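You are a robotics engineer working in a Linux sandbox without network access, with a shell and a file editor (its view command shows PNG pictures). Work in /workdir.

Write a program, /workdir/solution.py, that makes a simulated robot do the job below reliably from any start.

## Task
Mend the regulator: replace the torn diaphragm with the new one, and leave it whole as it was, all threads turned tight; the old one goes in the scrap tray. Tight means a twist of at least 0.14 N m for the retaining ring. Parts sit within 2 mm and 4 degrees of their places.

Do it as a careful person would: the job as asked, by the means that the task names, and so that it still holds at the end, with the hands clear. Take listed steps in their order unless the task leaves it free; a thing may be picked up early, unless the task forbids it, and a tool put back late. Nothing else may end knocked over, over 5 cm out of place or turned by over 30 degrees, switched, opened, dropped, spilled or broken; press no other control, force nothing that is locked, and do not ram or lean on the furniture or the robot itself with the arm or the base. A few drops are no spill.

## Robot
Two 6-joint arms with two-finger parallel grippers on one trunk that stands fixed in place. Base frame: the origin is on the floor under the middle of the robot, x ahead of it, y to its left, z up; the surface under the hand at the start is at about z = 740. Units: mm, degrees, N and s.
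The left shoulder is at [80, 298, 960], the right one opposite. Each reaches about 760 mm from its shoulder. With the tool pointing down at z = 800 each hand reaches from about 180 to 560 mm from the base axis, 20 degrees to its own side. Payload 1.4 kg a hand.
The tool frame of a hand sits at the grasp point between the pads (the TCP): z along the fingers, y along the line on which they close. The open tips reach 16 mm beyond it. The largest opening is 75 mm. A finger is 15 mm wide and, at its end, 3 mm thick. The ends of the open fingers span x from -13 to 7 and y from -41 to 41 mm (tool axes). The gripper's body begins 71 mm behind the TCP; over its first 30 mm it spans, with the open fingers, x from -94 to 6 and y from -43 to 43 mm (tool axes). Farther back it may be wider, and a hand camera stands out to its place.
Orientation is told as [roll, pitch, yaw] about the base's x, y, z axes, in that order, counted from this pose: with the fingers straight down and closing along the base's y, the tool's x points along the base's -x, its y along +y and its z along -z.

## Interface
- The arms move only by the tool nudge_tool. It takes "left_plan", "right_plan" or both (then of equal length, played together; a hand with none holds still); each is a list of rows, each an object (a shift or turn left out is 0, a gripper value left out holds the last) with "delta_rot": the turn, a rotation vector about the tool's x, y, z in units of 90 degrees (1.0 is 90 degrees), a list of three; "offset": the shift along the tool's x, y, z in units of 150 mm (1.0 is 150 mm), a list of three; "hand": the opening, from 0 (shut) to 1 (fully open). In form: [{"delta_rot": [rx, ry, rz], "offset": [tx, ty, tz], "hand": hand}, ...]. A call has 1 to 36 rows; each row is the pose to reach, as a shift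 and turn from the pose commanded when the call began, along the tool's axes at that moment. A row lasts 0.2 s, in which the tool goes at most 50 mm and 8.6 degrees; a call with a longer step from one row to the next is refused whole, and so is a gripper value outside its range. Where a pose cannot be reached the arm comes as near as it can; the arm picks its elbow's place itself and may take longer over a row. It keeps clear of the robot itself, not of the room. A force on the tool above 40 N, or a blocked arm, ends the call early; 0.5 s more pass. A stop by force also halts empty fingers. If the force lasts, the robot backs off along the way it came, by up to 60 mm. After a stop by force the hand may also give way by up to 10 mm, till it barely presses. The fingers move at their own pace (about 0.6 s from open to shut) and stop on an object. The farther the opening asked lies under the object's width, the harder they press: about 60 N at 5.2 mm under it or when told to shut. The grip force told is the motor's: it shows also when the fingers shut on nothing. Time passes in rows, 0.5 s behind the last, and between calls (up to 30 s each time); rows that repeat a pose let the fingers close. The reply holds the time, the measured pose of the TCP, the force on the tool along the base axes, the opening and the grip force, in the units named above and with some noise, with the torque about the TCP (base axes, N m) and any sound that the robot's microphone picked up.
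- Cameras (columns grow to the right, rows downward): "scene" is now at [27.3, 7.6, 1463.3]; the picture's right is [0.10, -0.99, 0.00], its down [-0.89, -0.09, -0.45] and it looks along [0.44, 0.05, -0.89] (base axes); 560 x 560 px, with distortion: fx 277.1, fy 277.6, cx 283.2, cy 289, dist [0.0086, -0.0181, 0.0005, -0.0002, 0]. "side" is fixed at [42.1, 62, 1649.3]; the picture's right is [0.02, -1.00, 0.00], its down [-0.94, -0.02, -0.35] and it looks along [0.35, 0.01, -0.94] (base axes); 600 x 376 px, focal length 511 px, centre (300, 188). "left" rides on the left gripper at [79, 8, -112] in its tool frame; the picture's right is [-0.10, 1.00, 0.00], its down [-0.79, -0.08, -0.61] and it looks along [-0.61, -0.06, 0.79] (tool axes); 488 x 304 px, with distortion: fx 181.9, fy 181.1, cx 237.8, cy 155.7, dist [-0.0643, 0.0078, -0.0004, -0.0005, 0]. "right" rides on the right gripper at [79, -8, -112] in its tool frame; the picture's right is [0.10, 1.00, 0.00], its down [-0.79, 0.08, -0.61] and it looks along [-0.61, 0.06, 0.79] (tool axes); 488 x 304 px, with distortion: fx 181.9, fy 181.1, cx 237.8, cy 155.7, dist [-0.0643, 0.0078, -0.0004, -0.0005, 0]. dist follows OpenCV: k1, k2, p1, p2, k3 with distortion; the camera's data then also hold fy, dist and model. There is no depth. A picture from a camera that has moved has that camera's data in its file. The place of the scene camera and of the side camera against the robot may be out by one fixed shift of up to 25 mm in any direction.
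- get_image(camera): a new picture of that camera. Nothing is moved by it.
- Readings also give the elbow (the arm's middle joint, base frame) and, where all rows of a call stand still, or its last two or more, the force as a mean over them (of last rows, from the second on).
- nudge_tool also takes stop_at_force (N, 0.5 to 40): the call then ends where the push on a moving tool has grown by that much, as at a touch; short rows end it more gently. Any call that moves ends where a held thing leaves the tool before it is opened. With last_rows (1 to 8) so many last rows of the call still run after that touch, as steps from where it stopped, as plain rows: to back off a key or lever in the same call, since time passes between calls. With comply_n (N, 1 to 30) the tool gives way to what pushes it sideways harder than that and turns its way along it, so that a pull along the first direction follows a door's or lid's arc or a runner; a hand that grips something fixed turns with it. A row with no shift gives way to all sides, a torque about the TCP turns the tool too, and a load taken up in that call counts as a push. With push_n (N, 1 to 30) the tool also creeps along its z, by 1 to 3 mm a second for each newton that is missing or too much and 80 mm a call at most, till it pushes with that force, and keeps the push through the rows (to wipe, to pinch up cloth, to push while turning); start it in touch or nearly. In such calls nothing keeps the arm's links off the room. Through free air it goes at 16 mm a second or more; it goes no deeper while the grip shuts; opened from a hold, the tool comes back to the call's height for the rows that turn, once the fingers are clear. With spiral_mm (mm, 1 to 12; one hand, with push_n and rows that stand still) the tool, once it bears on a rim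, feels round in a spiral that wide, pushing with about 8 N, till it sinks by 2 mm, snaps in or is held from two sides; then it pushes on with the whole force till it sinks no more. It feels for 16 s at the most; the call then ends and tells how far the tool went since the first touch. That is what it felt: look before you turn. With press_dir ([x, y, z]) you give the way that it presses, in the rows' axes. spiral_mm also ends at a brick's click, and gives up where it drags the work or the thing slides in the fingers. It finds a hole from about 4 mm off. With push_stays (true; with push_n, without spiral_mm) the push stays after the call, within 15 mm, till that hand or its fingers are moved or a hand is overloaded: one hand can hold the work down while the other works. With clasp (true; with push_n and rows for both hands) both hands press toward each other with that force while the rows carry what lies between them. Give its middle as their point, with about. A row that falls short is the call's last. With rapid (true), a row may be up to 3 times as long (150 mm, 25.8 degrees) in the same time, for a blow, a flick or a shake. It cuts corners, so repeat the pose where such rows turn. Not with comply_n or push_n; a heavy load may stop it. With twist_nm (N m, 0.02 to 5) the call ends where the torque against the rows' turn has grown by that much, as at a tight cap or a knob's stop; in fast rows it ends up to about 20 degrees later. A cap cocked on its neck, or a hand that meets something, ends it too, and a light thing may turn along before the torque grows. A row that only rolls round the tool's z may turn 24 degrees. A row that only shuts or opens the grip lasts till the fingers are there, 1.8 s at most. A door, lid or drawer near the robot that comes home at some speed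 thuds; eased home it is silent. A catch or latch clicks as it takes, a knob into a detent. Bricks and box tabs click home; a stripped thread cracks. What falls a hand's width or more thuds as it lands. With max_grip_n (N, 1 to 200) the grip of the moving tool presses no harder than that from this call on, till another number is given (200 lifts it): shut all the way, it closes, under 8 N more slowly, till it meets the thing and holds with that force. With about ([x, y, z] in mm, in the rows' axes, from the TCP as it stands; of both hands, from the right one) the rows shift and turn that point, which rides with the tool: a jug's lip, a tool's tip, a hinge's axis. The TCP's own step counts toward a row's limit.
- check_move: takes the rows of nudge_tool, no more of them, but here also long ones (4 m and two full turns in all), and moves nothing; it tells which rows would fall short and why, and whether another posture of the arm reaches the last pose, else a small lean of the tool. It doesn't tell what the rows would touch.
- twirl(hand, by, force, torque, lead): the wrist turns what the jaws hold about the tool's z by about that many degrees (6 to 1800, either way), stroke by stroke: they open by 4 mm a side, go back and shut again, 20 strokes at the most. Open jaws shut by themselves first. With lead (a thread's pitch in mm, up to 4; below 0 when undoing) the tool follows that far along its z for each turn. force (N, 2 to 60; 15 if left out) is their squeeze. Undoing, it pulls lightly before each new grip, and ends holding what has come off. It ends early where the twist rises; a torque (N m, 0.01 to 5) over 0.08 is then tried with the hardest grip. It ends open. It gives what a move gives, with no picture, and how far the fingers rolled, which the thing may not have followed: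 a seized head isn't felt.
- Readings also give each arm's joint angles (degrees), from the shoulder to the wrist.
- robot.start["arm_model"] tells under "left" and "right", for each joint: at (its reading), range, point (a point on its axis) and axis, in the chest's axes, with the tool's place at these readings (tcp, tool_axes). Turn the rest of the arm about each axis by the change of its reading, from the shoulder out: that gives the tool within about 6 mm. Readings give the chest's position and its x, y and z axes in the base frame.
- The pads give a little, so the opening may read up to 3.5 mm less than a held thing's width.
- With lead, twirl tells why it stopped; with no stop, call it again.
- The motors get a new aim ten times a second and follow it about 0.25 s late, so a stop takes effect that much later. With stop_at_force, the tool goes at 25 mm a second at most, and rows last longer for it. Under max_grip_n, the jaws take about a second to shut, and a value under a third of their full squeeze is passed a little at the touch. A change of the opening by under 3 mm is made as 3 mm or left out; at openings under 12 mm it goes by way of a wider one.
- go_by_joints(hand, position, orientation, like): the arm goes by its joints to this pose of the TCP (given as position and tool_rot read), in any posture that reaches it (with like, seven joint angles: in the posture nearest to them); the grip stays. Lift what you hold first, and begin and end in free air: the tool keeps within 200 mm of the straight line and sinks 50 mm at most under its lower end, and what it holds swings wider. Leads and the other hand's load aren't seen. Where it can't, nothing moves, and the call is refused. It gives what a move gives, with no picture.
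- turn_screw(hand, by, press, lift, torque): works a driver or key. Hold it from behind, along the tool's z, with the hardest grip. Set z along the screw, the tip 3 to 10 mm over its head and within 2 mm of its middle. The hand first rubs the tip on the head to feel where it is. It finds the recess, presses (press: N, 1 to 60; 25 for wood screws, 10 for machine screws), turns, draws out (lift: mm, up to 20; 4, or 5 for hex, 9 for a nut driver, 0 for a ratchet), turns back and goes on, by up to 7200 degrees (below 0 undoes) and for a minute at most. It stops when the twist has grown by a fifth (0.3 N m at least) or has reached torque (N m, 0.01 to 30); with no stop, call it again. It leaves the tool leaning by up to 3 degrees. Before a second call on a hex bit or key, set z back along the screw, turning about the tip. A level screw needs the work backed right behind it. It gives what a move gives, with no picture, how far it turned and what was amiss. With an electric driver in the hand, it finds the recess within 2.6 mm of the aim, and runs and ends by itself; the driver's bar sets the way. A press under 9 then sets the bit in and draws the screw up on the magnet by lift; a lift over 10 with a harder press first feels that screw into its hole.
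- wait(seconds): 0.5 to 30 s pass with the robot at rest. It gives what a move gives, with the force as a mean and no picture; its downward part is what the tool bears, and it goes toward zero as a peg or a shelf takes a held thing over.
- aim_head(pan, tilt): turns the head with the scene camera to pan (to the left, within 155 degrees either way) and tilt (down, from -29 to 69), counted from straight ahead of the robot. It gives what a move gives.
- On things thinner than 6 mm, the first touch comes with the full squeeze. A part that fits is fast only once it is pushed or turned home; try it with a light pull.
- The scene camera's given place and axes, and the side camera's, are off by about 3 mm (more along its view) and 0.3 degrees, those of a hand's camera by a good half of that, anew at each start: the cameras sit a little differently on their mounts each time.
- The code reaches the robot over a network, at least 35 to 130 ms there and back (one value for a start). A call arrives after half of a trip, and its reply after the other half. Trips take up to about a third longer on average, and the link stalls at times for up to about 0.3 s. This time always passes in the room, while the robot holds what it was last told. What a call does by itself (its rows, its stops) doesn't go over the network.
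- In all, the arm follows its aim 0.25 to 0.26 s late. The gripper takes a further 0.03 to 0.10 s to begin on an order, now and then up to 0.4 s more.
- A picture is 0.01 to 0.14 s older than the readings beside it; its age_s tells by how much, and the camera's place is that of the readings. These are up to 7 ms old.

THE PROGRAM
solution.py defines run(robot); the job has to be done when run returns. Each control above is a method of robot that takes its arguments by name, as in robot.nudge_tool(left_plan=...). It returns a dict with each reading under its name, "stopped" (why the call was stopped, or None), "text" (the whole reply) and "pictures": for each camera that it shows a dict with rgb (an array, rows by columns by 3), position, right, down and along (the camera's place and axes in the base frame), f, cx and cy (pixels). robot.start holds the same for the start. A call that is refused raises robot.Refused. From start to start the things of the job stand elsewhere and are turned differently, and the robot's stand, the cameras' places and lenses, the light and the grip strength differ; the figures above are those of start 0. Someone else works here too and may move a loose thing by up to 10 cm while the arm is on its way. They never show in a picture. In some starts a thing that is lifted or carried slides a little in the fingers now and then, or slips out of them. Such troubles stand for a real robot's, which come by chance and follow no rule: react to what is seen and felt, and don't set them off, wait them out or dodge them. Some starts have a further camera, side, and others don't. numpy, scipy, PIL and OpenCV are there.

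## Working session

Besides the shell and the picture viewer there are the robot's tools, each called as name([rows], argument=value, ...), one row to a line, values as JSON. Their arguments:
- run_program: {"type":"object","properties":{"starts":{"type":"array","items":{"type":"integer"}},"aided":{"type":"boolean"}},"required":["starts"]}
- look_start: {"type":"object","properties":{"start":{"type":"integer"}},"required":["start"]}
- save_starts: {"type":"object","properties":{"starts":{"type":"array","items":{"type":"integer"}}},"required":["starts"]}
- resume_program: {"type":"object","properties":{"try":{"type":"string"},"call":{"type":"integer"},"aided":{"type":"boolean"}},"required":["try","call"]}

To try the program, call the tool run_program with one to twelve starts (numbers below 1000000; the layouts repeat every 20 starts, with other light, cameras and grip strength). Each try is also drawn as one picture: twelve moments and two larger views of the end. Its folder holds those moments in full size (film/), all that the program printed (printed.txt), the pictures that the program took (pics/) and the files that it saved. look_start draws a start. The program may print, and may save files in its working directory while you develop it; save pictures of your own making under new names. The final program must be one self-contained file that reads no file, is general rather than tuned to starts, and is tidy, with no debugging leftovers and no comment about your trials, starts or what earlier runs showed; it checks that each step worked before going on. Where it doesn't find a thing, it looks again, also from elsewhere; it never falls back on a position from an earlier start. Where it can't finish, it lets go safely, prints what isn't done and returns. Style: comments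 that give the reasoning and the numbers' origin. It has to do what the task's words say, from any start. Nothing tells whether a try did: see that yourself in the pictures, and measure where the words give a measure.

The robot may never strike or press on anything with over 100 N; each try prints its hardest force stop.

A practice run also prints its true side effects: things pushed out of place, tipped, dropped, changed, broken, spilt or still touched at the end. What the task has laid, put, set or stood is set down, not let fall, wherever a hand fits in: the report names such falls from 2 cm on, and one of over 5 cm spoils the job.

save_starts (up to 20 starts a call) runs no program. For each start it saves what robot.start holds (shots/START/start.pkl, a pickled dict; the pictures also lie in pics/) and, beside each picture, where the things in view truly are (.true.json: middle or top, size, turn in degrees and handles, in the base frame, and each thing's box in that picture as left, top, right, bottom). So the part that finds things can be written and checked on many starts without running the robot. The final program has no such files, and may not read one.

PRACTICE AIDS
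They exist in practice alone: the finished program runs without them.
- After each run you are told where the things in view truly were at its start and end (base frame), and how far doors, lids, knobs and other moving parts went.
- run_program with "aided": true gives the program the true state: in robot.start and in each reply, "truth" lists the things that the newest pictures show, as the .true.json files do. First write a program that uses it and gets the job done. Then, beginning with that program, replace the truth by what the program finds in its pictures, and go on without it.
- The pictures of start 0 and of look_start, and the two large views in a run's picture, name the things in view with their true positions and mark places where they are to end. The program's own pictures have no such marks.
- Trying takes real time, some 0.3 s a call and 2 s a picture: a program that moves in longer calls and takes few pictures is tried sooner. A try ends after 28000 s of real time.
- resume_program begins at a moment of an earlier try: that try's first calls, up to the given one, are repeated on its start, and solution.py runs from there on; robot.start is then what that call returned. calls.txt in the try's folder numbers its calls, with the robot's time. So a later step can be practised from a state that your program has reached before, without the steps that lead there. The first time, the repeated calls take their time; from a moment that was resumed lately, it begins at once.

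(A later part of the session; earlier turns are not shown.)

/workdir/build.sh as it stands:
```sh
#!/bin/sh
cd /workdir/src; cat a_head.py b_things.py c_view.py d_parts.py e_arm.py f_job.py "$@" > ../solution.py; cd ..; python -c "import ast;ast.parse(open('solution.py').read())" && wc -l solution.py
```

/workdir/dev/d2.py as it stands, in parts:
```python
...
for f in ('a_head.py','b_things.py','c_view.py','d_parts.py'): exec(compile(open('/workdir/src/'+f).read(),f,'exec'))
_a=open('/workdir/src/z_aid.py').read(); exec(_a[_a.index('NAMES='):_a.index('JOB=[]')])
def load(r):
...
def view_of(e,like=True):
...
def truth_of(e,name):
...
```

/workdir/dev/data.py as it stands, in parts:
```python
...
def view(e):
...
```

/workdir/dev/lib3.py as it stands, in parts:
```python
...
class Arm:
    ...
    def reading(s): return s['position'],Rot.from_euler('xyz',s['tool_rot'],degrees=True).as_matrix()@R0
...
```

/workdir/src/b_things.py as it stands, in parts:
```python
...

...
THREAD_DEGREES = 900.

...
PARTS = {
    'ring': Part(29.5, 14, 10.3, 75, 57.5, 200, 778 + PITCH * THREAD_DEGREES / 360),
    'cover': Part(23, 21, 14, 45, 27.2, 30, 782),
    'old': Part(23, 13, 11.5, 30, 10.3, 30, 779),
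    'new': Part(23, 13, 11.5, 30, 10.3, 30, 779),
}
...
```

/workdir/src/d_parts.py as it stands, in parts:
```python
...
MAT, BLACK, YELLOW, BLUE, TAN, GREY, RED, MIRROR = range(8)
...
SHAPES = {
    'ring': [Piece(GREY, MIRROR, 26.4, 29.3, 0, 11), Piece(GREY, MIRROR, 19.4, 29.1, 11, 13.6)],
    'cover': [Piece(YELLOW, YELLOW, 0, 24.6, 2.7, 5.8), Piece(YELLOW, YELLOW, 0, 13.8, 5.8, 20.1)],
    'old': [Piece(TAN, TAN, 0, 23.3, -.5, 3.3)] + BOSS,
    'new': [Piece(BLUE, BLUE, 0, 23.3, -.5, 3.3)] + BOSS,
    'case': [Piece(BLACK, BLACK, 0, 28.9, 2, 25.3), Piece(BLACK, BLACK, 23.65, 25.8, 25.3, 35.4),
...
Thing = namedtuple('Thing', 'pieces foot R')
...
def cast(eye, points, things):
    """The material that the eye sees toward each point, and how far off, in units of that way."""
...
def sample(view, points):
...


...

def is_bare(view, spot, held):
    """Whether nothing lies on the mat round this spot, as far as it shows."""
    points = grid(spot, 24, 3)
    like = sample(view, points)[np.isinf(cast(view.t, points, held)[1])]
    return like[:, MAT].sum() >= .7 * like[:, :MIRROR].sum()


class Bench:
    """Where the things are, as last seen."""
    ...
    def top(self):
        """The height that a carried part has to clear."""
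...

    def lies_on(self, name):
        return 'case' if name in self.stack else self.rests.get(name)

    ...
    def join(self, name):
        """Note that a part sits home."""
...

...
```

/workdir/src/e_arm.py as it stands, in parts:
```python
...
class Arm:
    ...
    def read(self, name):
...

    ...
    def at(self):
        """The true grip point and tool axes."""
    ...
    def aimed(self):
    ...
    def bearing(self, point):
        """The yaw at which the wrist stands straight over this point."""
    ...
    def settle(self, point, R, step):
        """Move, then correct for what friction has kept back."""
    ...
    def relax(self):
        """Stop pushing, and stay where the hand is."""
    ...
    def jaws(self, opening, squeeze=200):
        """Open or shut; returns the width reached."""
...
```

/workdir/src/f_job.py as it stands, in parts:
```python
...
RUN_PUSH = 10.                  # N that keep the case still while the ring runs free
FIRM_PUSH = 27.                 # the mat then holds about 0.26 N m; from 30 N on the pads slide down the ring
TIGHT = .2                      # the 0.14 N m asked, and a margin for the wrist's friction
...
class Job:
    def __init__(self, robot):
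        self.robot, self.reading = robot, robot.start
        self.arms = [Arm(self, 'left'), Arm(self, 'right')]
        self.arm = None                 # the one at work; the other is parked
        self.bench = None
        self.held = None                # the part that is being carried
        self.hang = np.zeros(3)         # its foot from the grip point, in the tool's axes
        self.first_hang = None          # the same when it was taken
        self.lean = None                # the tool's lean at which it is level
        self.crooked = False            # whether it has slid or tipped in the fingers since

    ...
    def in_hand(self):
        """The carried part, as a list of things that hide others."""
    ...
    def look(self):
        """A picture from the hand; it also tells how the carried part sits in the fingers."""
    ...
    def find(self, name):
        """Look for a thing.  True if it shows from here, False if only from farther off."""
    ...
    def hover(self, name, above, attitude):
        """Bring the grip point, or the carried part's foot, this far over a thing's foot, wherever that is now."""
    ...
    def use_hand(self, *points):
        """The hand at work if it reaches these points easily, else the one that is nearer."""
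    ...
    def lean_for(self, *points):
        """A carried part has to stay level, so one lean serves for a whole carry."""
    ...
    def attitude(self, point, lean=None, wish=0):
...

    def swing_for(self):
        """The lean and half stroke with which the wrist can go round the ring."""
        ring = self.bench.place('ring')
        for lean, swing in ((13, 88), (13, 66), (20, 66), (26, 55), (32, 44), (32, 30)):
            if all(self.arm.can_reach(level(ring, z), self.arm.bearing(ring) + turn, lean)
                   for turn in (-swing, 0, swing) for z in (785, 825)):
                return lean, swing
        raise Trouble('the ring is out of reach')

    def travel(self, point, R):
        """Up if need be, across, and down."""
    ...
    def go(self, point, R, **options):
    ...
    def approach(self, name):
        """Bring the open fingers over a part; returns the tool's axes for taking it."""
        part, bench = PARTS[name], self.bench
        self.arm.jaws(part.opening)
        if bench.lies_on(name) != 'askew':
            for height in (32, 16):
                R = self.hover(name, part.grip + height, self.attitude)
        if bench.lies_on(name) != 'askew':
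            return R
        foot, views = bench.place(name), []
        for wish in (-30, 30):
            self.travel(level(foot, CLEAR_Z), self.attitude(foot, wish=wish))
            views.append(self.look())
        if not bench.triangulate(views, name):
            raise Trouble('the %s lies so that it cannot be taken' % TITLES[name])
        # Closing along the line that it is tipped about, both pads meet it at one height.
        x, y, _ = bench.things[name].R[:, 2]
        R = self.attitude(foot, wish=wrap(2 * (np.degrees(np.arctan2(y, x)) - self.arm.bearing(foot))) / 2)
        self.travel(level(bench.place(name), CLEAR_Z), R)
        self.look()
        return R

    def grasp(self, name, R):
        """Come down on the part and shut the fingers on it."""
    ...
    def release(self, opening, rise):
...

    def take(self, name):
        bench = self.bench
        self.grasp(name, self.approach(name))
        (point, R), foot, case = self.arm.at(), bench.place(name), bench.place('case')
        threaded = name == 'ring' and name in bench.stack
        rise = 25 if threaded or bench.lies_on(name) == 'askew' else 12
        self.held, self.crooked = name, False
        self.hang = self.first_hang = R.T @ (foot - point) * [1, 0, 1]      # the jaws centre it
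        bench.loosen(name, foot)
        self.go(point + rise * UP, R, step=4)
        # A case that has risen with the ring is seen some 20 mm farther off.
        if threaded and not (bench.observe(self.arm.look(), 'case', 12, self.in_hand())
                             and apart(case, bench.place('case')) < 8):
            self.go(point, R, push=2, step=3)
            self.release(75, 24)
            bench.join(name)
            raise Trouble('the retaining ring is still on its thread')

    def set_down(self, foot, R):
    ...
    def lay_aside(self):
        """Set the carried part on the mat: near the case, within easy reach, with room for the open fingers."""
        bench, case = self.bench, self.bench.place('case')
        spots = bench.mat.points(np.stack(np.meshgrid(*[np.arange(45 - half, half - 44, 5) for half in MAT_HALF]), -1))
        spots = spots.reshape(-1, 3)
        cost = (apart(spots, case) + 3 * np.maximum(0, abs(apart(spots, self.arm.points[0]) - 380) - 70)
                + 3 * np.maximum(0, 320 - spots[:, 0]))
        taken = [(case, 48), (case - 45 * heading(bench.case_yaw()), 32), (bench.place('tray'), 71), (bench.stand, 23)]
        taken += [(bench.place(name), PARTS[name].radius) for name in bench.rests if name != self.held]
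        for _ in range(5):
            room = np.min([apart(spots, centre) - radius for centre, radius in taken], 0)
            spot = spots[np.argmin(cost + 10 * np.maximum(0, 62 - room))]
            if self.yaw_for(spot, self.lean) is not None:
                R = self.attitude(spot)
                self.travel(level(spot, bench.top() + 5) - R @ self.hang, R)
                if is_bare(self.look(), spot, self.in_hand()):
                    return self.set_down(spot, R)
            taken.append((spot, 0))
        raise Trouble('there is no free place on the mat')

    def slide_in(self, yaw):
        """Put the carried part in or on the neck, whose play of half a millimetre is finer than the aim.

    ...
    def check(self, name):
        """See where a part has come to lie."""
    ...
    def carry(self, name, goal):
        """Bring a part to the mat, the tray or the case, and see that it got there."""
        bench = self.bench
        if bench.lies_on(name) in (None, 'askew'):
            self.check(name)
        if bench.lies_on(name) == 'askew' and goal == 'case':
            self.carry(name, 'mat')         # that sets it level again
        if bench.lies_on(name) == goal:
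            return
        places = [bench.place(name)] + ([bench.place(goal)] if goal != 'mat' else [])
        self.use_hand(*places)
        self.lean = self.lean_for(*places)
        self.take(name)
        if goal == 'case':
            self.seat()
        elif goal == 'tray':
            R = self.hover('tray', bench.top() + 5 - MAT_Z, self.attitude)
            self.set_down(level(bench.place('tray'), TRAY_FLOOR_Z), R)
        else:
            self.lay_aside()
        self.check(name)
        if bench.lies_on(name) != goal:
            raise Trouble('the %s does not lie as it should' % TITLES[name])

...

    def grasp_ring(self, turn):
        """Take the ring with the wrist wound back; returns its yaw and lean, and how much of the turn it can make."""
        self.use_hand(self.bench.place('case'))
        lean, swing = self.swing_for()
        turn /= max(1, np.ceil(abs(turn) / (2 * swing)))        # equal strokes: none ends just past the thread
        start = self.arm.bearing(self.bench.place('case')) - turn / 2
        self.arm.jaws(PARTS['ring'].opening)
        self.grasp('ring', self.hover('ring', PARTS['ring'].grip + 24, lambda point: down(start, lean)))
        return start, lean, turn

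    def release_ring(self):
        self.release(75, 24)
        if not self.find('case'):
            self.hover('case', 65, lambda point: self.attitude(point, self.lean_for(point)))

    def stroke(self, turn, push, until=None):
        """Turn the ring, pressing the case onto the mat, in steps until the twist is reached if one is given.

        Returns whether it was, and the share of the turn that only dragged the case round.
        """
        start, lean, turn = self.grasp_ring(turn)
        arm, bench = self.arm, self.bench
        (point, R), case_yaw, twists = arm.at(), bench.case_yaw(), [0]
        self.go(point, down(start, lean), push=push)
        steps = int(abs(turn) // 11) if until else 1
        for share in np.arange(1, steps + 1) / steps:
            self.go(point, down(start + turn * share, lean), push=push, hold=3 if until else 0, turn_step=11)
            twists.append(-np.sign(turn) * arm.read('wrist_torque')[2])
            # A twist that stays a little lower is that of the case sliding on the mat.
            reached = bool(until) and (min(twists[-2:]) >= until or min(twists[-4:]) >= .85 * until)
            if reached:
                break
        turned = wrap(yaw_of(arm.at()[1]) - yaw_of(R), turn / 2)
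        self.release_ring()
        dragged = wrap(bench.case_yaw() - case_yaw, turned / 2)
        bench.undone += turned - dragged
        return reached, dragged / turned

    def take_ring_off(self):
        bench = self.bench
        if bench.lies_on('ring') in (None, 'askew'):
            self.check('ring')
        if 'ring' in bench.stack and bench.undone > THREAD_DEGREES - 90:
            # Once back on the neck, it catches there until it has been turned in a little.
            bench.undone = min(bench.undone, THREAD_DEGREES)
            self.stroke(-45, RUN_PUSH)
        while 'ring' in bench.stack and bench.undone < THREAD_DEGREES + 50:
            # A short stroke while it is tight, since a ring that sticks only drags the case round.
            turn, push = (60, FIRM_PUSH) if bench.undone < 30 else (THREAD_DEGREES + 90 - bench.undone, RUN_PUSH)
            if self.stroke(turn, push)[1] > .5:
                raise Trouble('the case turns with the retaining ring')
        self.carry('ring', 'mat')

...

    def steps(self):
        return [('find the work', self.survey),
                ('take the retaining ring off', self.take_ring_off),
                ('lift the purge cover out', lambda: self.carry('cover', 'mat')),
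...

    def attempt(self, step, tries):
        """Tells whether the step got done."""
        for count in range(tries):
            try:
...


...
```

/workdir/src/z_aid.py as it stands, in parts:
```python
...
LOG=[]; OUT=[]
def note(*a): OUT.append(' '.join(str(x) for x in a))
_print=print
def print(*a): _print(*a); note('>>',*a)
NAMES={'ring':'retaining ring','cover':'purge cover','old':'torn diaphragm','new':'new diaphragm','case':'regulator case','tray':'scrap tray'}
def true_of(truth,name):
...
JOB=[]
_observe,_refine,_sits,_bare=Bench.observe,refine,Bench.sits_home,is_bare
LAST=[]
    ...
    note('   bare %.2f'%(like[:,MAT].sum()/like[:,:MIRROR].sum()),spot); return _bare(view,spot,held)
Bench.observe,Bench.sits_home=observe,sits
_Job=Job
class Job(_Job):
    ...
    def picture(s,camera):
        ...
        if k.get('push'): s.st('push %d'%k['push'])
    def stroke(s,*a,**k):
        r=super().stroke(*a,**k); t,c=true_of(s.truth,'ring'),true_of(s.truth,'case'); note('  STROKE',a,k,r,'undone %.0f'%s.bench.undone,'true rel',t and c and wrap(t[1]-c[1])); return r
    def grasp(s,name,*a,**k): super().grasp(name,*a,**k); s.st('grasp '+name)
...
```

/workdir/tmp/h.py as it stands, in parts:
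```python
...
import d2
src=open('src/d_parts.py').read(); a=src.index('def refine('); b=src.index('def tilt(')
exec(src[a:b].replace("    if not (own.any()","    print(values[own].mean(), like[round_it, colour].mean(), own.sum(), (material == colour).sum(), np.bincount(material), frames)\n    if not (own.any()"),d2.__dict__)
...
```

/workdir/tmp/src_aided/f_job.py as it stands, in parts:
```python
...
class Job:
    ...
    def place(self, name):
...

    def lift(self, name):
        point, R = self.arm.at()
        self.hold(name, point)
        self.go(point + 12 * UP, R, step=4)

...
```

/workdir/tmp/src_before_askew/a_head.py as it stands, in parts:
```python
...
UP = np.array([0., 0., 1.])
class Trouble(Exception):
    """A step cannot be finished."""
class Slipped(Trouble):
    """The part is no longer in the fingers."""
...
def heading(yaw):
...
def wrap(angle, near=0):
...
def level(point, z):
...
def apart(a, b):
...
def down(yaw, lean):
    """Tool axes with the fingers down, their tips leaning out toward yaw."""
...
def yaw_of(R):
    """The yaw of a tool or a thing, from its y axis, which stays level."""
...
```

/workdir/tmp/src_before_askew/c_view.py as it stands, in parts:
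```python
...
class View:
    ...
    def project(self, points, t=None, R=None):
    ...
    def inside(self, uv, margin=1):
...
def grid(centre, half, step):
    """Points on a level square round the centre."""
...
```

View /workdir/tmp/a.png

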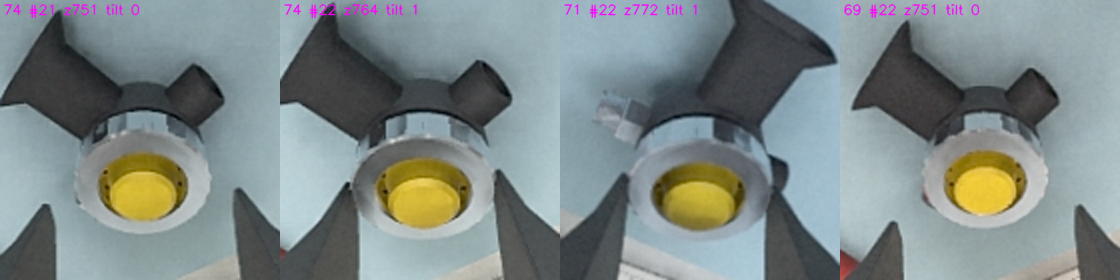

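```bash
cd /workdir; python - <<'E'
p='src/f_job.py'; s=open(p).read()
def rep(a,b):
    global s
    assert s.count(a)==1,a
    s=s.replace(a,b)
rep("""        self.first_hang = None          # the same when it was taken
""","""        self.first_hang = None          # the same when it was taken
        self.origin = None              # its foot and the tool's axes where it was taken
""")
rep("""    def take(self, name):
        bench = self.bench
        self.grasp(name, self.approach(name))
""","""    def lift(self, name):
        \"\"\"Raise the part that the fingers have shut on.\"\"\"
        bench = self.bench
""")
rep("""        rise = 25 if threaded or bench.lies_on(name) == 'askew' else 12
        self.held, self.crooked = name, False
""","""        rise = 38 if threaded else 25 if bench.lies_on(name) == 'askew' else 12
        self.held, self.crooked, self.origin = name, False, (foot, R)
""")
rep("""        # A case that has risen with the ring is seen some 20 mm farther off.
""","""        # A case that has risen with the ring is seen 15 mm or more farther off, though the arm sags under it.
""")
rep("""            taken.append((spot, 0))
        raise Trouble""","""            taken.append((spot, 0))
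        foot, R = self.origin
        self.travel(foot - R @ self.hang + 20 * UP, R)
        self.set_down(foot, R)
        raise Trouble""")
rep("""        self.take(name)
""","""        self.grasp(name, self.approach(name))
        self.lift(name)
""")
a=s.index("    def grasp_ring"); b=s.index("    def attempt")
s=s[:a]+'''    def grasp_ring(self, turn):
        """Take the ring with the wrist wound back; returns its yaw, and how much of the turn it can make."""
        self.use_hand(self.bench.place('case'))
        self.lean, swing = self.swing_for()
        turn /= max(1, np.ceil(abs(turn) / (2 * swing)))        # a long turn is made in equal strokes
        start = self.arm.bearing(self.bench.place('case')) - turn / 2
        self.arm.jaws(PARTS['ring'].opening)
        self.grasp('ring', self.hover('ring', PARTS['ring'].grip + 24, lambda point: down(start, self.lean)))
        return start, turn

    def release_ring(self, turned):
        """Let go after a stroke; returns the share of it that only dragged the case round."""
        bench, case_yaw = self.bench, self.bench.case_yaw()
        self.release(75, 24)
        if not self.find('case'):
            self.hover('case', 65, lambda point: self.attitude(point, self.lean_for(point)))
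        dragged = wrap(bench.case_yaw() - case_yaw, turned / 2)
        bench.undone += turned - dragged
        return dragged / turned

    def stroke(self, turn, push, until=None):
        """Turn the ring, pressing the case onto the mat, in steps until the twist is reached if one is given.

        Returns how far the hand turned and whether the twist was reached; the fingers stay shut.
        """
        start, turn = self.grasp_ring(turn)
        (point, R), twists = self.arm.at(), [0]
        self.go(point, down(start, self.lean), push=push)
        steps = int(abs(turn) // 11) if until else 1
        for share in np.arange(1, steps + 1) / steps:
            self.go(point, down(start + turn * share, self.lean), push=push, hold=3 if until else 0, turn_step=11)
            twists.append(-np.sign(turn) * self.arm.read('wrist_torque')[2])
            # A twist that stays a little lower is that of the case sliding on the mat.
            reached = bool(until) and (min(twists[-2:]) >= until or min(twists[-4:]) >= .85 * until)
            if reached:
                break
        return wrap(yaw_of(self.arm.at()[1]) - yaw_of(R), turn / 2), reached

    def take_ring_off(self):
        bench = self.bench
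        if bench.lies_on('ring') in (None, 'askew'):
            self.check('ring')
        if 'ring' in bench.stack and bench.undone > THREAD_DEGREES - 20:
            # Once back on the neck, it catches there until it has been turned in a little.
            bench.undone = min(bench.undone, THREAD_DEGREES)
            self.release_ring(self.stroke(-45, RUN_PUSH)[0])
        while 'ring' in bench.stack:
            # A short stroke while it is tight, since a ring that sticks only drags the case round.
            turn, push = (60, FIRM_PUSH) if bench.undone < 30 else (THREAD_DEGREES + 70 - bench.undone, RUN_PUSH)
            turned = self.stroke(turn, push)[0]
            if bench.undone + turned > THREAD_DEGREES + 50:
                self.arm.relax()        # lifted in the same grip, it cannot settle on the thread again
                self.lift('ring')
                self.lay_aside()
            elif self.release_ring(turned) > .5:
                raise Trouble('the case turns with the retaining ring')
        self.carry('ring', 'mat')

    def put_ring_on(self):
        bench, free = self.bench, True
        self.carry('ring', 'case')
        for _ in range(25):
            if free and bench.undone > 110:
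                free = self.release_ring(self.stroke(60 - bench.undone, RUN_PUSH)[0]) < .3
                continue
            # Once it bears, the twist grows by about 0.01 N m a degree until the case slides on the mat.
            turned, tight = self.stroke(-176, FIRM_PUSH, until=TIGHT)
            self.release_ring(turned)
            if tight and bench.undone < 270:
                return
            if tight:
                self.take_ring_off()
                raise Trouble('the retaining ring has jammed before the end of its thread')
        raise Trouble('the retaining ring does not get tight')

    def square_up(self):
        """Set the regulator back as it stood.  It is lifted for that, so nothing twists the ring."""
        bench = self.bench
        for corrections in range(5):
            home = bench.home or bench.things['case']
            turn = wrap(yaw_of(home.R) - bench.case_yaw())
            if abs(turn) < 3 + 2 * corrections and apart(home.foot, bench.place('case')) < 1.5 + corrections:
                return
            start, turn = self.grasp_ring(turn)
            point, R = self.arm.at()[0], down(start + turn, self.lean)
            goal = point + bench.home.foot - bench.place('case')
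            self.go(point + 5 * UP, down(start, self.lean), step=3)
            self.arm.settle(goal + 5 * UP, R, 5)
            self.go(goal, R, push=2, step=3)
            self.release_ring()
        raise Trouble('the regulator does not stand as it did')

'''+s[s.index("    def steps"):]
open(p,'w').write(s)
E
grep -n "release_ring" src/f_job.py
```

```text
352:    def release_ring(self, turned):
387:            self.release_ring(self.stroke(-45, RUN_PUSH)[0])
396:            elif self.release_ring(turned) > .5:
405:                free = self.release_ring(self.stroke(60 - bench.undone, RUN_PUSH)[0]) < .3
409:            self.release_ring(turned)
431:            self.release_ring()
```

```bash
cd /workdir; python - <<'E'
p='src/f_job.py'; s=open(p).read()
def rep(a,b,n=1):
    global s
    assert s.count(a)==n,(a,s.count(a))
    s=s.replace(a,b)
a=s.index("    def release_ring"); b=s.index("    def stroke")
s=s[:a]+'''    def release_ring(self):
        self.release(75, 24)
        if not self.find('case'):
            self.hover('case', 65, lambda point: self.attitude(point, self.lean_for(point)))

'''+s[b:]
rep('''    def take_ring_off(self):
''','''    def end_stroke(self, turned):
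        """Let go; returns the share of the stroke that only dragged the case round."""
        case_yaw = self.bench.case_yaw()
        self.release_ring()
        dragged = wrap(self.bench.case_yaw() - case_yaw, turned / 2)
        self.bench.undone += turned - dragged
        return dragged / turned

    def take_ring_off(self):
''')
rep("self.release_ring(self.stroke","self.end_stroke(self.stroke",2)
rep("self.release_ring(turned)","self.end_stroke(turned)",2)
rep("bench.undone > THREAD_DEGREES - 20","bench.undone > THREAD_DEGREES - 90")
rep("rise = 38 if","rise = 36 if")
rep("""(point, R), foot, case = self.arm.at(), bench.place(name), bench.place('case')""","""(point, R), foot, case, home = self.arm.at(), bench.place(name), bench.place('case'), bench.home""")
rep("""            bench.join(name)
            raise Trouble('the retaining ring is still""","""            bench.join(name)
            bench.home = home
            raise Trouble('the retaining ring is still""")
open(p,'w').write(s)
p='src/z_aid.py'; s=open(p).read()
rep("""    def stroke(s,*a,**k):
        r=super().stroke(*a,**k);""","""    def end_stroke(s,*a,**k):
        r=super().end_stroke(*a,**k);""")
rep("note('  STROKE',a,k,r,","note('  STROKE %.0f drag %.2f'%(a[0],r),")
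open(p,'w').write(s)
E
cat > src/z_off.py <<'E'


_Job2=Job
class Job(_Job2):
    def trials(s,n):
        for k in range(n):
            ok=s.attempt(lambda: s.carry('ring','case'),3)
            if k%3==2:      # lift it while latched
                try:
                    s.grasp('ring',s.approach('ring')); s.lift('ring'); _print('NOT NOTICED'); s.lay_aside(); continue
                except Trouble as t: _print('noticed',t)
            else: s.end_stroke(s.stroke(-176,RUN_PUSH)[0]); s.bench.undone=min(s.bench.undone,800)
            ok=s.attempt(s.take_ring_off,3); note('TRIAL',ok)
    def steps(s):
        st=super().steps()
        return st[:2]+[('t',lambda: s.trials(6))]+st[6:]
E
./build.sh z_aid.py z_off.py
```

```text
1368 solution.py
```

run_program(starts=[74,71,63], aided=true)

```text
start 74: the program ran to its end; ended at 277 s after 233 calls; force stops 0; side effects: none; picture: runs/033_start74/film.png
truly, at the start (base frame, mm): new diaphragm middle [425.0, 155.0, 771.0], turned 90.0 degrees; purge cover middle [480.0, 20.0, 792.0], turned -90.0 degrees; retaining ring middle [480.0, 20.0, 785.0], turned -90.0 degrees; scrap top [510.0, -175.0, 755.0], turned -90.0 degrees; regulator case middle [463.0, 18.0, 769.0], turned -90.0 degrees; regulator job board middle [455.0, 20.0, 752.0], turned -90.0 degrees; scrap tray middle [510.0, -175.0, 765.0], turned -90.0 degrees
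truly, at the end (base frame, mm): new diaphragm middle [425.0, 155.0, 771.0], turned 90.0 degrees; purge cover middle [474.0, 23.0, 792.0], turned -82.0 degrees; retaining ring middle [474.0, 23.0, 788.0], turned -63.0 degrees; scrap top [510.0, -175.0, 755.0], turned -90.0 degrees; regulator case middle [458.0, 18.0, 769.0], turned -82.0 degrees; regulator job board middle [455.0, 20.0, 752.0], turned -90.0 degrees; scrap tray middle [510.0, -175.0, 765.0], turned -90.0 degrees; regulator leaflet middle [733.0, -26.0, 873.0], turned -91.0 degrees; blue hose middle [602.0, -405.0, 744.0]; red hose middle [602.0, -523.0, 744.0]
Traceback (most recent call last):
  File "solution.py", line 1350, in run
    try: _run(robot)
         ~~~~^^^^^^^
  File "solution.py", line 1262, in run
    if not job.attempt(step, 7):
           ~~~~~~~~~~~^^^^^^^^^
  File "solution.py", line 1338, in attempt
    note('STEP',s.reading['time_s'],[t for t,_ in s.steps()][min(8,len([o for o in OUT if o.startswith('STEP')]))]); s.step=OUT[-1]; return super().attempt(step,tries)
                                                                                                                                            ~~~~~~~~~~~~~~~^^^^^^^^^^^^
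  File "solution.py", line 1251, in attempt
    step()
    ~~~~^^
  File "solution.py", line 1368, in <lambda>
    return st[:2]+[('t',lambda: s.trials(6))]+st[6:]
                                ~~~~~~~~^^^
  File "solution.py", line 1365, in trials
    ok=s.attempt(s.take_ring_off,3); note('TRIAL',ok)
  File "solution.py", line 1338, in attempt
    note('STEP',s.reading['time_s'],[t for t,_ in s.steps()][min(8,len([o for o in OUT if o.startswith('STEP')]))]); s.step=OUT[-1]; return super().attempt(step,tries)
                                    ~~~~~~~~~~~~~~~~~~~~~~~~^^^^^^^^^^^^^^^^^^^^^^^^^^^^^^^^^^^^^^^^^^^^^^^^^^^^^^
IndexError: list index out of range

start 71: the program ran to its end; ended at 296 s after 239 calls; force stops 0; side effects: none; picture: runs/033_start71/film.png
truly, at the start (base frame, mm): new diaphragm middle [425.0, 105.0, 771.0], turned 90.0 degrees; purge cover middle [480.0, -30.0, 792.0], turned -90.0 degrees; retaining ring middle [480.0, -30.0, 785.0], turned -90.0 degrees; scrap top [510.0, -225.0, 755.0], turned -90.0 degrees; regulator case middle [463.0, -32.0, 769.0], turned -90.0 degrees; regulator job board middle [455.0, -30.0, 752.0], turned -90.0 degrees; scrap tray middle [510.0, -225.0, 765.0], turned -90.0 degrees
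truly, at the end (base frame, mm): new diaphragm middle [425.0, 105.0, 771.0], turned 90.0 degrees; purge cover middle [473.0, -38.0, 792.0], turned -81.0 degrees; retaining ring middle [473.0, -38.0, 788.0], turned -61.0 degrees; scrap top [510.0, -225.0, 755.0], turned -90.0 degrees; regulator case middle [457.0, -43.0, 769.0], turned -80.0 degrees; regulator job board middle [455.0, -30.0, 752.0], turned -90.0 degrees; scrap tray middle [510.0, -225.0, 765.0], turned -90.0 degrees; regulator leaflet middle [733.0, -59.0, 873.0], turned -89.0 degrees; blue hose middle [602.0, -455.0, 744.0]
Traceback (most recent call last):
  File "solution.py", line 1350, in run
    try: _run(robot)
         ~~~~^^^^^^^
  File "solution.py", line 1262, in run
    if not job.attempt(step, 7):
           ~~~~~~~~~~~^^^^^^^^^
  File "solution.py", line 1338, in attempt
    note('STEP',s.reading['time_s'],[t for t,_ in s.steps()][min(8,len([o for o in OUT if o.startswith('STEP')]))]); s.step=OUT[-1]; return super().attempt(step,tries)
                                                                                                                                            ~~~~~~~~~~~~~~~^^^^^^^^^^^^
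  File "solution.py", line 1251, in attempt
    step()
    ~~~~^^
  File "solution.py", line 1368, in <lambda>
    return st[:2]+[('t',lambda: s.trials(6))]+st[6:]
                                ~~~~~~~~^^^
  File "solution.py", line 1365, in trials
    ok=s.attempt(s.take_ring_off,3); note('TRIAL',ok)
  File "solution.py", line 1338, in attempt
    note('STEP',s.reading['time_s'],[t for t,_ in s.steps()][min(8,len([o for o in OUT if o.startswith('STEP')]))]); s.step=OUT[-1]; return super().attempt(step,tries)
                                    ~~~~~~~~~~~~~~~~~~~~~~~~^^^^^^^^^^^^^^^^^^^^^^^^^^^^^^^^^^^^^^^^^^^^^^^^^^^^^^
IndexError: list index out of range

start 63: the program ran to its end; ended at 279 s after 231 calls; force stops 0; side effects: none; picture: runs/033_start63/film.png
truly, at the start (base frame, mm): new diaphragm middle [375.0, 155.0, 771.0], turned 90.0 degrees; purge cover middle [430.0, 20.0, 792.0], turned -90.0 degrees; retaining ring middle [430.0, 20.0, 785.0], turned -90.0 degrees; scrap top [460.0, -175.0, 755.0], turned -90.0 degrees; scrap tray middle [460.0, -175.0, 765.0], turned -90.0 degrees; regulator case middle [413.0, 18.0, 769.0], turned -90.0 degrees; regulator job board middle [405.0, 20.0, 752.0], turned -90.0 degrees; regulator leaflet middle [671.0, -79.0, 873.0], turned -92.0 degrees; blue hose middle [552.0, -405.0, 744.0]
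truly, at the end (base frame, mm): new diaphragm middle [375.0, 155.0, 771.0], turned 90.0 degrees; purge cover middle [421.0, 27.0, 792.0], turned -84.0 degrees; retaining ring middle [421.0, 27.0, 788.0], turned -60.0 degrees; scrap top [460.0, -175.0, 755.0], turned -90.0 degrees; regulator case middle [405.0, 23.0, 769.0], turned -84.0 degrees; regulator job board middle [405.0, 20.0, 752.0], turned -90.0 degrees; scrap tray middle [460.0, -175.0, 765.0], turned -90.0 degrees; regulator leaflet middle [671.0, -79.0, 873.0], turned -92.0 degrees; blue hose middle [552.0, -405.0, 744.0]; red hose middle [552.0, -523.0, 744.0]; blue hose plug middle [658.0, -373.0, 747.0], turned -90.0 degrees; blue hose plug middle [658.0, -437.0, 747.0], turned -90.0 degrees; red hose plug middle [658.0, -491.0, 747.0], turned -90.0 degrees
Traceback (most recent call last):
  File "solution.py", line 1350, in run
    try: _run(robot)
         ~~~~^^^^^^^
  File "solution.py", line 1262, in run
    if not job.attempt(step, 7):
           ~~~~~~~~~~~^^^^^^^^^
  File "solution.py", line 1338, in attempt
    note('STEP',s.reading['time_s'],[t for t,_ in s.steps()][min(8,len([o for o in OUT if o.startswith('STEP')]))]); s.step=OUT[-1]; return super().attempt(step,tries)
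                                                                                                                                            ~~~~~~~~~~~~~~~^^^^^^^^^^^^
  File "solution.py", line 1251, in attempt
    step()
    ~~~~^^
  File "solution.py", line 1368, in <lambda>
    return st[:2]+[('t',lambda: s.trials(6))]+st[6:]
                                ~~~~~~~~^^^
  File "solution.py", line 1365, in trials
    ok=s.attempt(s.take_ring_off,3); note('TRIAL',ok)
  File "solution.py", line 1338, in attempt
    note('STEP',s.reading['time_s'],[t for t,_ in s.steps()][min(8,len([o for o in OUT if o.startswith('STEP')]))]); s.step=OUT[-1]; return super().attempt(step,tries)
                                    ~~~~~~~~~~~~~~~~~~~~~~~~^^^^^^^^^^^^^^^^^^^^^^^^^^^^^^^^^^^^^^^^^^^^^^^^^^^^^^
IndexError: list index out of range
```

```bash
cd /workdir; sed -i 's/\[t for t,_ in s.steps()\]\[min(8,/([t for t,_ in s.steps()]+["x"]*9)[min(8,/' src/z_aid.py; ./build.sh z_aid.py z_off.py; grep -v "push 1\|grasp" runs/033_start74/notes.txt | cut -c1-165 | sed -n 20,34p
```

```text
1368 solution.py
   #14 see case OK 0.87 [490.9  16.4 751. ] 2 err [-1.  -1.1  0. ] tilt 0 yawerr -3 edges 139
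   #15 see case OK 0.89 [490.9  17.7 751. ] 8 err [0.2 0.2 0. ] tilt 0 yawerr -0 edges 148
  STROKE 156 drag 0.04 undone 653 true rel -52.0
   #16 see case OK 0.87 [490.4  17.7 751. ] 6 err [-0.3  0.2  0. ] tilt 0 yawerr -2 edges 144
   #17 see case OK 0.88 [490.9  17.7 751. ] 9 err [ 0.3 -0.   0. ] tilt 0 yawerr 1 edges 151
  STROKE 158 drag 0.02 undone 808 true rel 106.0
   #18 see case OK 0.87 [489.9  17.9 751. ] 6 err [-0.7  0.2  0. ] tilt 0 yawerr -3 edges 150
   #19 see case OK 0.89 [490.4  16.9 751. ] 9 err [-0.2 -0.8  0. ] tilt 0 yawerr 1 edges 155
   #20 held ring [ 1.6  0.2 10. ] slid 2.0 tilt 1.5 share 0.74 False err [ 1.1 -0.8 -1.2] tilt 0
   bare 0.98 [387.2  85.4 751. ]
  push 3       t142 left [385.5  84.7 757.9] aim [-1.1 -0.8 -3.2] yaw -33 F [-1.2  1.1  2.3] Tz 0.00 w 57.8 59.3
   #21 see ring OK 0.70 [385.7  85.  751. ] mat err [-0.8  0.5  0. ] tilt 0 edges 156
STEP 145.5 t
STEP 145.5 screw the retaining ring on tight
   #22 see ring OK 0.72 [385.9  85.8 751. ] mat err [-0.5  1.2  0. ] tilt 0 edges 162
```

run_program(starts=[74,71], aided=true)

```text
start 74: the program ran to its end; ended at 857 s after 762 calls; force stops 0; side effects: none; picture: runs/034_start74/film.png
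truly, at the start (base frame, mm): new diaphragm middle [425.0, 155.0, 771.0], turned 90.0 degrees; purge cover middle [480.0, 20.0, 792.0], turned -90.0 degrees; retaining ring middle [480.0, 20.0, 785.0], turned -90.0 degrees; scrap top [510.0, -175.0, 755.0], turned -90.0 degrees; regulator case middle [463.0, 18.0, 769.0], turned -90.0 degrees; regulator job board middle [455.0, 20.0, 752.0], turned -90.0 degrees; scrap tray middle [510.0, -175.0, 765.0], turned -90.0 degrees
truly, at the end (base frame, mm): new diaphragm middle [425.0, 155.0, 771.0], turned 90.0 degrees; purge cover middle [480.0, 20.0, 792.0], turned -94.0 degrees; retaining ring middle [480.0, 20.0, 785.0], turned -40.0 degrees; scrap top [510.0, -175.0, 755.0], turned -90.0 degrees; scrap tray middle [510.0, -175.0, 765.0], turned -90.0 degrees; blue hose middle [602.0, -405.0, 744.0]; red hose middle [602.0, -523.0, 744.0]; regulator case middle [463.0, 18.0, 769.0], turned -91.0 degrees; regulator job board middle [455.0, 20.0, 752.0], turned -90.0 degrees
noticed the retaining ring is still on its thread
noticed the retaining ring is still on its thread
The regulator is mended and tight, and the torn diaphragm lies in the scrap tray.

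start 71: the program ran to its end; ended at 911 s after 763 calls; force stops 0; side effects: none; picture: runs/034_start71/film.png
truly, at the start (base frame, mm): new diaphragm middle [425.0, 105.0, 771.0], turned 90.0 degrees; purge cover middle [480.0, -30.0, 792.0], turned -90.0 degrees; retaining ring middle [480.0, -30.0, 785.0], turned -90.0 degrees; scrap top [510.0, -225.0, 755.0], turned -90.0 degrees; regulator case middle [463.0, -32.0, 769.0], turned -90.0 degrees; regulator job board middle [455.0, -30.0, 752.0], turned -90.0 degrees; scrap tray middle [510.0, -225.0, 765.0], turned -90.0 degrees
truly, at the end (base frame, mm): new diaphragm middle [425.0, 105.0, 771.0], turned 90.0 degrees; purge cover middle [481.0, -31.0, 792.0], turned -94.0 degrees; retaining ring middle [481.0, -31.0, 785.0], turned -44.0 degrees; scrap top [510.0, -225.0, 755.0], turned -90.0 degrees; scrap tray middle [510.0, -225.0, 765.0], turned -90.0 degrees; blue hose middle [602.0, -455.0, 744.0]; regulator case middle [464.0, -33.0, 769.0], turned -93.0 degrees; regulator job board middle [455.0, -30.0, 752.0], turned -90.0 degrees; red hose middle [602.0, -573.0, 744.0]
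noticed the retaining ring is still on its thread
noticed the retaining ring is still on its thread
The regulator is mended and tight, and the torn diaphragm lies in the scrap tray.
```

```bash
cd /workdir; grep -h -B1 "TRIAL\|>>" runs/034_start7*/notes.txt | grep -c "TRIAL True"; grep -h "see case" runs/034_start7*/notes.txt | grep -E -- "-[123][0-9]\. *\]" | cut -c1-120; cat > tmp/moves.py <<'E'
import sys; sys.path.insert(0,'/workdir/dev')
from d2 import *
for f in sorted(glob.glob('/workdir/runs/'+sys.argv[1]+'/log.pkl')):
    r=f.split('/')[-2]; L=load(r); last={}; heldprev=None
    for e in L[1:]:
        if not e.get('truth'): continue
        if e.get('held'): last.pop(e['held'],None)
        for n in ('ring','cover','old','new','case','tray'):
            t=true_of(e['truth'],n)
            if not t or n==e.get('held'): continue
            if n in last and apart(last[n],t[0])>14 and 'straight' not in e['step']: print(r,e['k'],n,last[n],'->',t[0],e['step'])
            last[n]=t[0]
E
python tmp/moves.py '03[02]*' | grep -v start74; grep -h "held" runs/032*/notes.txt | awk '{for(i=1;i<=NF;i++) if($i=="slid"){print $3,$(i+1),$(i+3),$(i+5),$(i+6),$NF}}' | sort | awk '$2>3||$3>10||$6>3' | head -30
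```

```text
12
   #58 see case OK 0.87 [502.4 -31.2 751. ] 12 err [ 14.7  13.2 -26. ] tilt 1 yawerr 1 edges 139
   #103 see case OK 0.89 [500.2 -35.7 751. ] 14 err [ 15.4  13.7 -25. ] tilt 1 yawerr 3 edges 142
   #58 see case OK 0.92 [497.6  19.8 751. ] 16 err [ 12.8 -10.8 -25. ] tilt 1 yawerr -0 edges 147
   #102 see case OK 0.92 [498.4  21.6 751. ] 16 err [ 15.5 -11.1 -25. ] tilt 1 yawerr -1 edges 147
032_start70 43 cover [ 446. -107.  751.] -> [ 388. -127.  751.] STEP 247.6 put the purge cover back
032_start76 43 cover [355. 222. 751.] -> [287. 247. 751.] STEP 239.2 put the purge cover back
032_start77 35 ring [387. 171. 751.] -> [328. 172. 751.] STEP 164.0 put the torn diaphragm in the scrap tray
032_start79 43 cover [395.  -2. 751.] -> [403.  96. 751.] STEP 240.6 put the purge cover back
old 1.8 12.0 0.56 False 1
ring 2.5 12.0 0.61 False 1
ring 3.0 10.5 0.71 False 0
ring 3.7 12.0 0.52 False 1
ring 3.8 10.5 0.61 False 0
ring 3.8 12.0 0.59 False 0
ring 3.8 12.0 0.60 False 1
ring 4.0 10.5 0.61 False 1
ring 4.0 11.2 0.59 False 0
ring 4.0 12.0 0.61 False 0
ring 4.0 12.7 0.52 False 0
ring 4.1 12.0 0.60 False 0
ring 4.1 12.7 0.59 False 1
ring 4.2 10.5 0.61 False 0
ring 5.0 6.7 0.49 True 0
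ring 5.7 15.0 0.45 True 0
```

```bash
cd /workdir; grep -h "bare" runs/02[0-9]*/notes.txt runs/03[0-4]*/notes.txt | awk '{print $2}' | sort | uniq -c | tail -22 | tr '\n' ';'; cat > tmp/bare.py <<'E'
import sys,re; sys.path.insert(0,'/workdir/dev')
from d2 import *
out=[];neg=[]
for f in sorted(glob.glob('/workdir/runs/03[02]*/log.pkl')+glob.glob('/workdir/runs/02[4-8]*/log.pkl')):
    r=f.split('/')[-2]
    if r=='032_start74': continue
    L=load(r); N=open(f.replace('log.pkl','notes.txt')).read().split('\n')
    for a,b in zip(N,N[1:]):
        if b.strip().startswith('bare') and 'held' in a:
            k=int(a.split()[0][1:]); e=L[k]; spot=np.array(b.split('[')[1].strip(']').split(),float); v=view_of(e)
            tcp,R,w=e['hand']; n=e['held']; hang=np.array(a.split('[')[1].split(']')[0].split(),float)
            held=[Thing(SHAPES[n],tcp+R@np.array([.5,0,12])+R@hang,np.eye(3))]
            def share(spot,rad):
                p=grid(spot,rad,2); like=sample(v,p)[np.isinf(cast(v.t,p,held)[1])&(apart(p,spot)<rad)]
                return like[:,MAT].sum()/like[:,:MIRROR].sum(), (like[:,MAT]<.5*like[:,:MIRROR].sum(1)).mean()
            out.append((share(spot,32)[0],share(spot,32)[1],r,k,n))
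            if n=='cover':
                t=truth_of(e,'ring')
                if t and v.inside(v.project(t[0]),30):
                    neg.append([share(t[0]+d*heading(h),32)[0] for d in (0,30,45,52) for h in (0,120,240)])
out.sort(); print(len(out)); [print(o) for o in out[:8]]
neg=np.array(neg).reshape(-1,4,3); print(len(neg),np.percentile(neg.transpose(1,0,2).reshape(4,-1),[10,50,90,100],axis=1))
E
python tmp/bare.py
```

```text
      1 0.26;      4 0.27;      2 0.29;      3 0.30;      4 0.31;      4 0.32;      2 0.33;      2 0.34;      3 0.35;      6 0.36;      1 0.37;      2 0.38;      1 0.39;      1 0.40;      2 0.41;      3 0.94;     16 0.95;     28 0.96;     24 0.97;     26 0.98;     32 0.99;     18 1.00;123
(np.float32(0.05662378), np.float64(0.9618138424821002), '024_start27', 222, 'ring')
(np.float32(0.07646128), np.float64(0.9360189573459715), '024_start27', 217, 'ring')
(np.float32(0.083387), np.float64(0.9341176470588235), '024_start27', 227, 'ring')
(np.float32(0.13105561), np.float64(0.8829787234042553), '024_start27', 224, 'ring')
(np.float32(0.13994142), np.float64(0.8742393509127789), '024_start27', 229, 'ring')
(np.float32(0.16318381), np.float64(0.8463035019455253), '024_start27', 219, 'ring')
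(np.float32(0.21459955), np.float64(0.7977011494252874), '024_start32', 224, 'ring')
(np.float32(0.22433226), np.float64(0.7807017543859649), '024_start32', 234, 'ring')
29 [[0.57 0.61 0.71 0.75]
 [0.6  0.73 0.83 0.83]
 [0.62 0.87 0.98 0.99]
 [0.63 0.9  0.98 1.  ]]
```

```bash
cd /workdir; python - <<'E'
def rep(a,b,n=1):
    global s
    assert s.count(a)==n,(a,s.count(a))
    s=s.replace(a,b)
p='src/d_parts.py'; s=open(p).read()
rep('''def is_bare(view, spot, held):
    """Whether nothing lies on the mat round this spot, as far as it shows."""
    points = grid(spot, 24, 3)
    like = sample(view, points)[np.isinf(cast(view.t, points, held)[1])]
    return like[:, MAT].sum() >= .7 * like[:, :MIRROR].sum()
''','''def bareness(view, spot, held):
    """The share of mat in what shows round this spot: 0.94 or more if nothing lies there."""
    points = grid(spot, 24, 3)
    like = sample(view, points)[np.isinf(cast(view.t, points, held)[1])]
    return (like[:, MAT].sum() + 1e-3) / (like[:, :MIRROR].sum() + 1e-3)
''')
rep('''    def lies_on(self, name):
''','''    def room(self, points, but):
        """How far the points are from the nearest thing, each taken as a circle."""
        case = self.place('case')
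        circles = [(case, 48), (case - 45 * heading(self.case_yaw()), 32), (self.place('tray'), 71), (self.stand, 23)]
        circles += [(self.place(name), PARTS[name].radius) for name in self.rests if name != but]
        return np.min([apart(points, centre) - radius for centre, radius in circles], 0)

    def lies_on(self, name):
''')
open(p,'w').write(s)
p='src/f_job.py'; s=open(p).read()
rep('''        taken = [(case, 48), (case - 45 * heading(bench.case_yaw()), 32), (bench.place('tray'), 71), (bench.stand, 23)]
        taken += [(bench.place(name), PARTS[name].radius) for name in bench.rests if name != self.held]
        for _ in range(5):
            room = np.min([apart(spots, centre) - radius for centre, radius in taken], 0)
''','''        room = bench.room(spots, but=self.held)
        for least in (.9, .9, .85, .8, .75):
''')
rep('''                if is_bare(self.look(), spot, self.in_hand()):
                    return self.set_down(spot, R)
            taken.append((spot, 0))
''','''                if bareness(self.look(), spot, self.in_hand()) > least:
                    return self.set_down(spot, R)
            room = np.minimum(room, apart(spots, spot))
''')
rep('''    def swing_for(self):
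''','''    def taking_attitude(self, name, point):
        """As straight as may be, with the open fingers clear of what lies beside a part on the mat."""
        def crowding(turn):
            side = heading(self.arm.bearing(point) + turn + 90) * (PARTS[name].opening / 2 + 12)
            return max(0, 10 - self.bench.room(point + [side, -side], but=name).min()) + abs(turn) / 100

        on_mat = self.bench.lies_on(name) == 'mat'
        return self.attitude(point, wish=min(range(-90, 91, 15), key=crowding) if on_mat else 0)

    def swing_for(self):
''')
rep("R = self.hover(name, part.grip + height, self.attitude)","R = self.hover(name, part.grip + height, lambda point: self.taking_attitude(name, point))")
open(p,'w').write(s)
p='src/z_aid.py'; s=open(p).read()
rep("Bench.sits_home,is_bare","Bench.sits_home,bareness")
a=s.index("def is_bare"); b=s.index("Bench.observe,Bench.sits_home=")
s=s[:a]+"def bareness(view,spot,held):\n    r=_bare(view,spot,held); note('   bare %.2f'%r,spot); return r\n"+s[b:]
open(p,'w').write(s)
E
grep -n "def lay_aside" -A24 src/f_job.py
```

```text
242:    def lay_aside(self):
243-        """Set the carried part on the mat: near the case, within easy reach, with room for the open fingers."""
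244-        bench, case = self.bench, self.bench.place('case')
245-        spots = bench.mat.points(np.stack(np.meshgrid(*[np.arange(45 - half, half - 44, 5) for half in MAT_HALF]), -1))
246-        spots = spots.reshape(-1, 3)
247-        cost = (apart(spots, case) + 3 * np.maximum(0, abs(apart(spots, self.arm.points[0]) - 380) - 70)
248-                + 3 * np.maximum(0, 320 - spots[:, 0]))
249-        room = bench.room(spots, but=self.held)
250-        for least in (.9, .9, .85, .8, .75):
251-            spot = spots[np.argmin(cost + 10 * np.maximum(0, 62 - room))]
252-            if self.yaw_for(spot, self.lean) is not None:
253-                R = self.attitude(spot)
254-                self.travel(level(spot, bench.top() + 5) - R @ self.hang, R)
255-                if bareness(self.look(), spot, self.in_hand()) > least:
256-                    return self.set_down(spot, R)
257-            room = np.minimum(room, apart(spots, spot))
258-        foot, R = self.origin
259-        self.travel(foot - R @ self.hang + 20 * UP, R)
260-        self.set_down(foot, R)
261-        raise Trouble('there is no free place on the mat')
262-
263-    def slide_in(self, yaw):
264-        """Put the carried part in or on the neck, whose play of half a millimetre is finer than the aim.
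265-
266-        Tipped, its low edge passes the rim some millimetres off.  Sliding then takes that
```

```bash
cd /workdir; cat > src/z_slip.py <<'E'


_Job2=Job
class Job(_Job2):
    done=None
    def travel(s,point,R):
        if s.done is None: s.done=set(); s.rng=np.random.default_rng(int(abs(s.reading['left_position'][0])*100))
        start,R0=s.arm.aimed()
        if s.held and s.step not in s.done and apart(start,point)>40:
            s.done.add(s.step); f=s.rng.uniform(0,1); clear=s.bench.top()+5-(R@s.hang)[2]
            s.go(level(start,max(clear,start[2])),R0,step=10); s.go(level(start+f*(point-start),max(clear,start[2]+f*(point[2]-start[2]))),R0)
            s.arm.jaws(min(75,PARTS[s.held].width+10)); s.arm.jaws(0,30); s.picture(s.arm.side)
            t=[x for x in s.truth or [] if x['name']==NAMES[s.held]]; c=true_of(s.truth,'case')
            msg='DROP %s %.2f '%(s.held,f)+(str((np.array(t[0]['centre'])-c[0]).round().astype(int))+' tilt %d'%t[0]['tilt'] if t and c else '')
            note(msg,'#%d'%(len(LOG)-1)); raise Slipped(msg)
        super().travel(point,R)
E
./build.sh z_aid.py z_slip.py
```

```text
1381 solution.py
```

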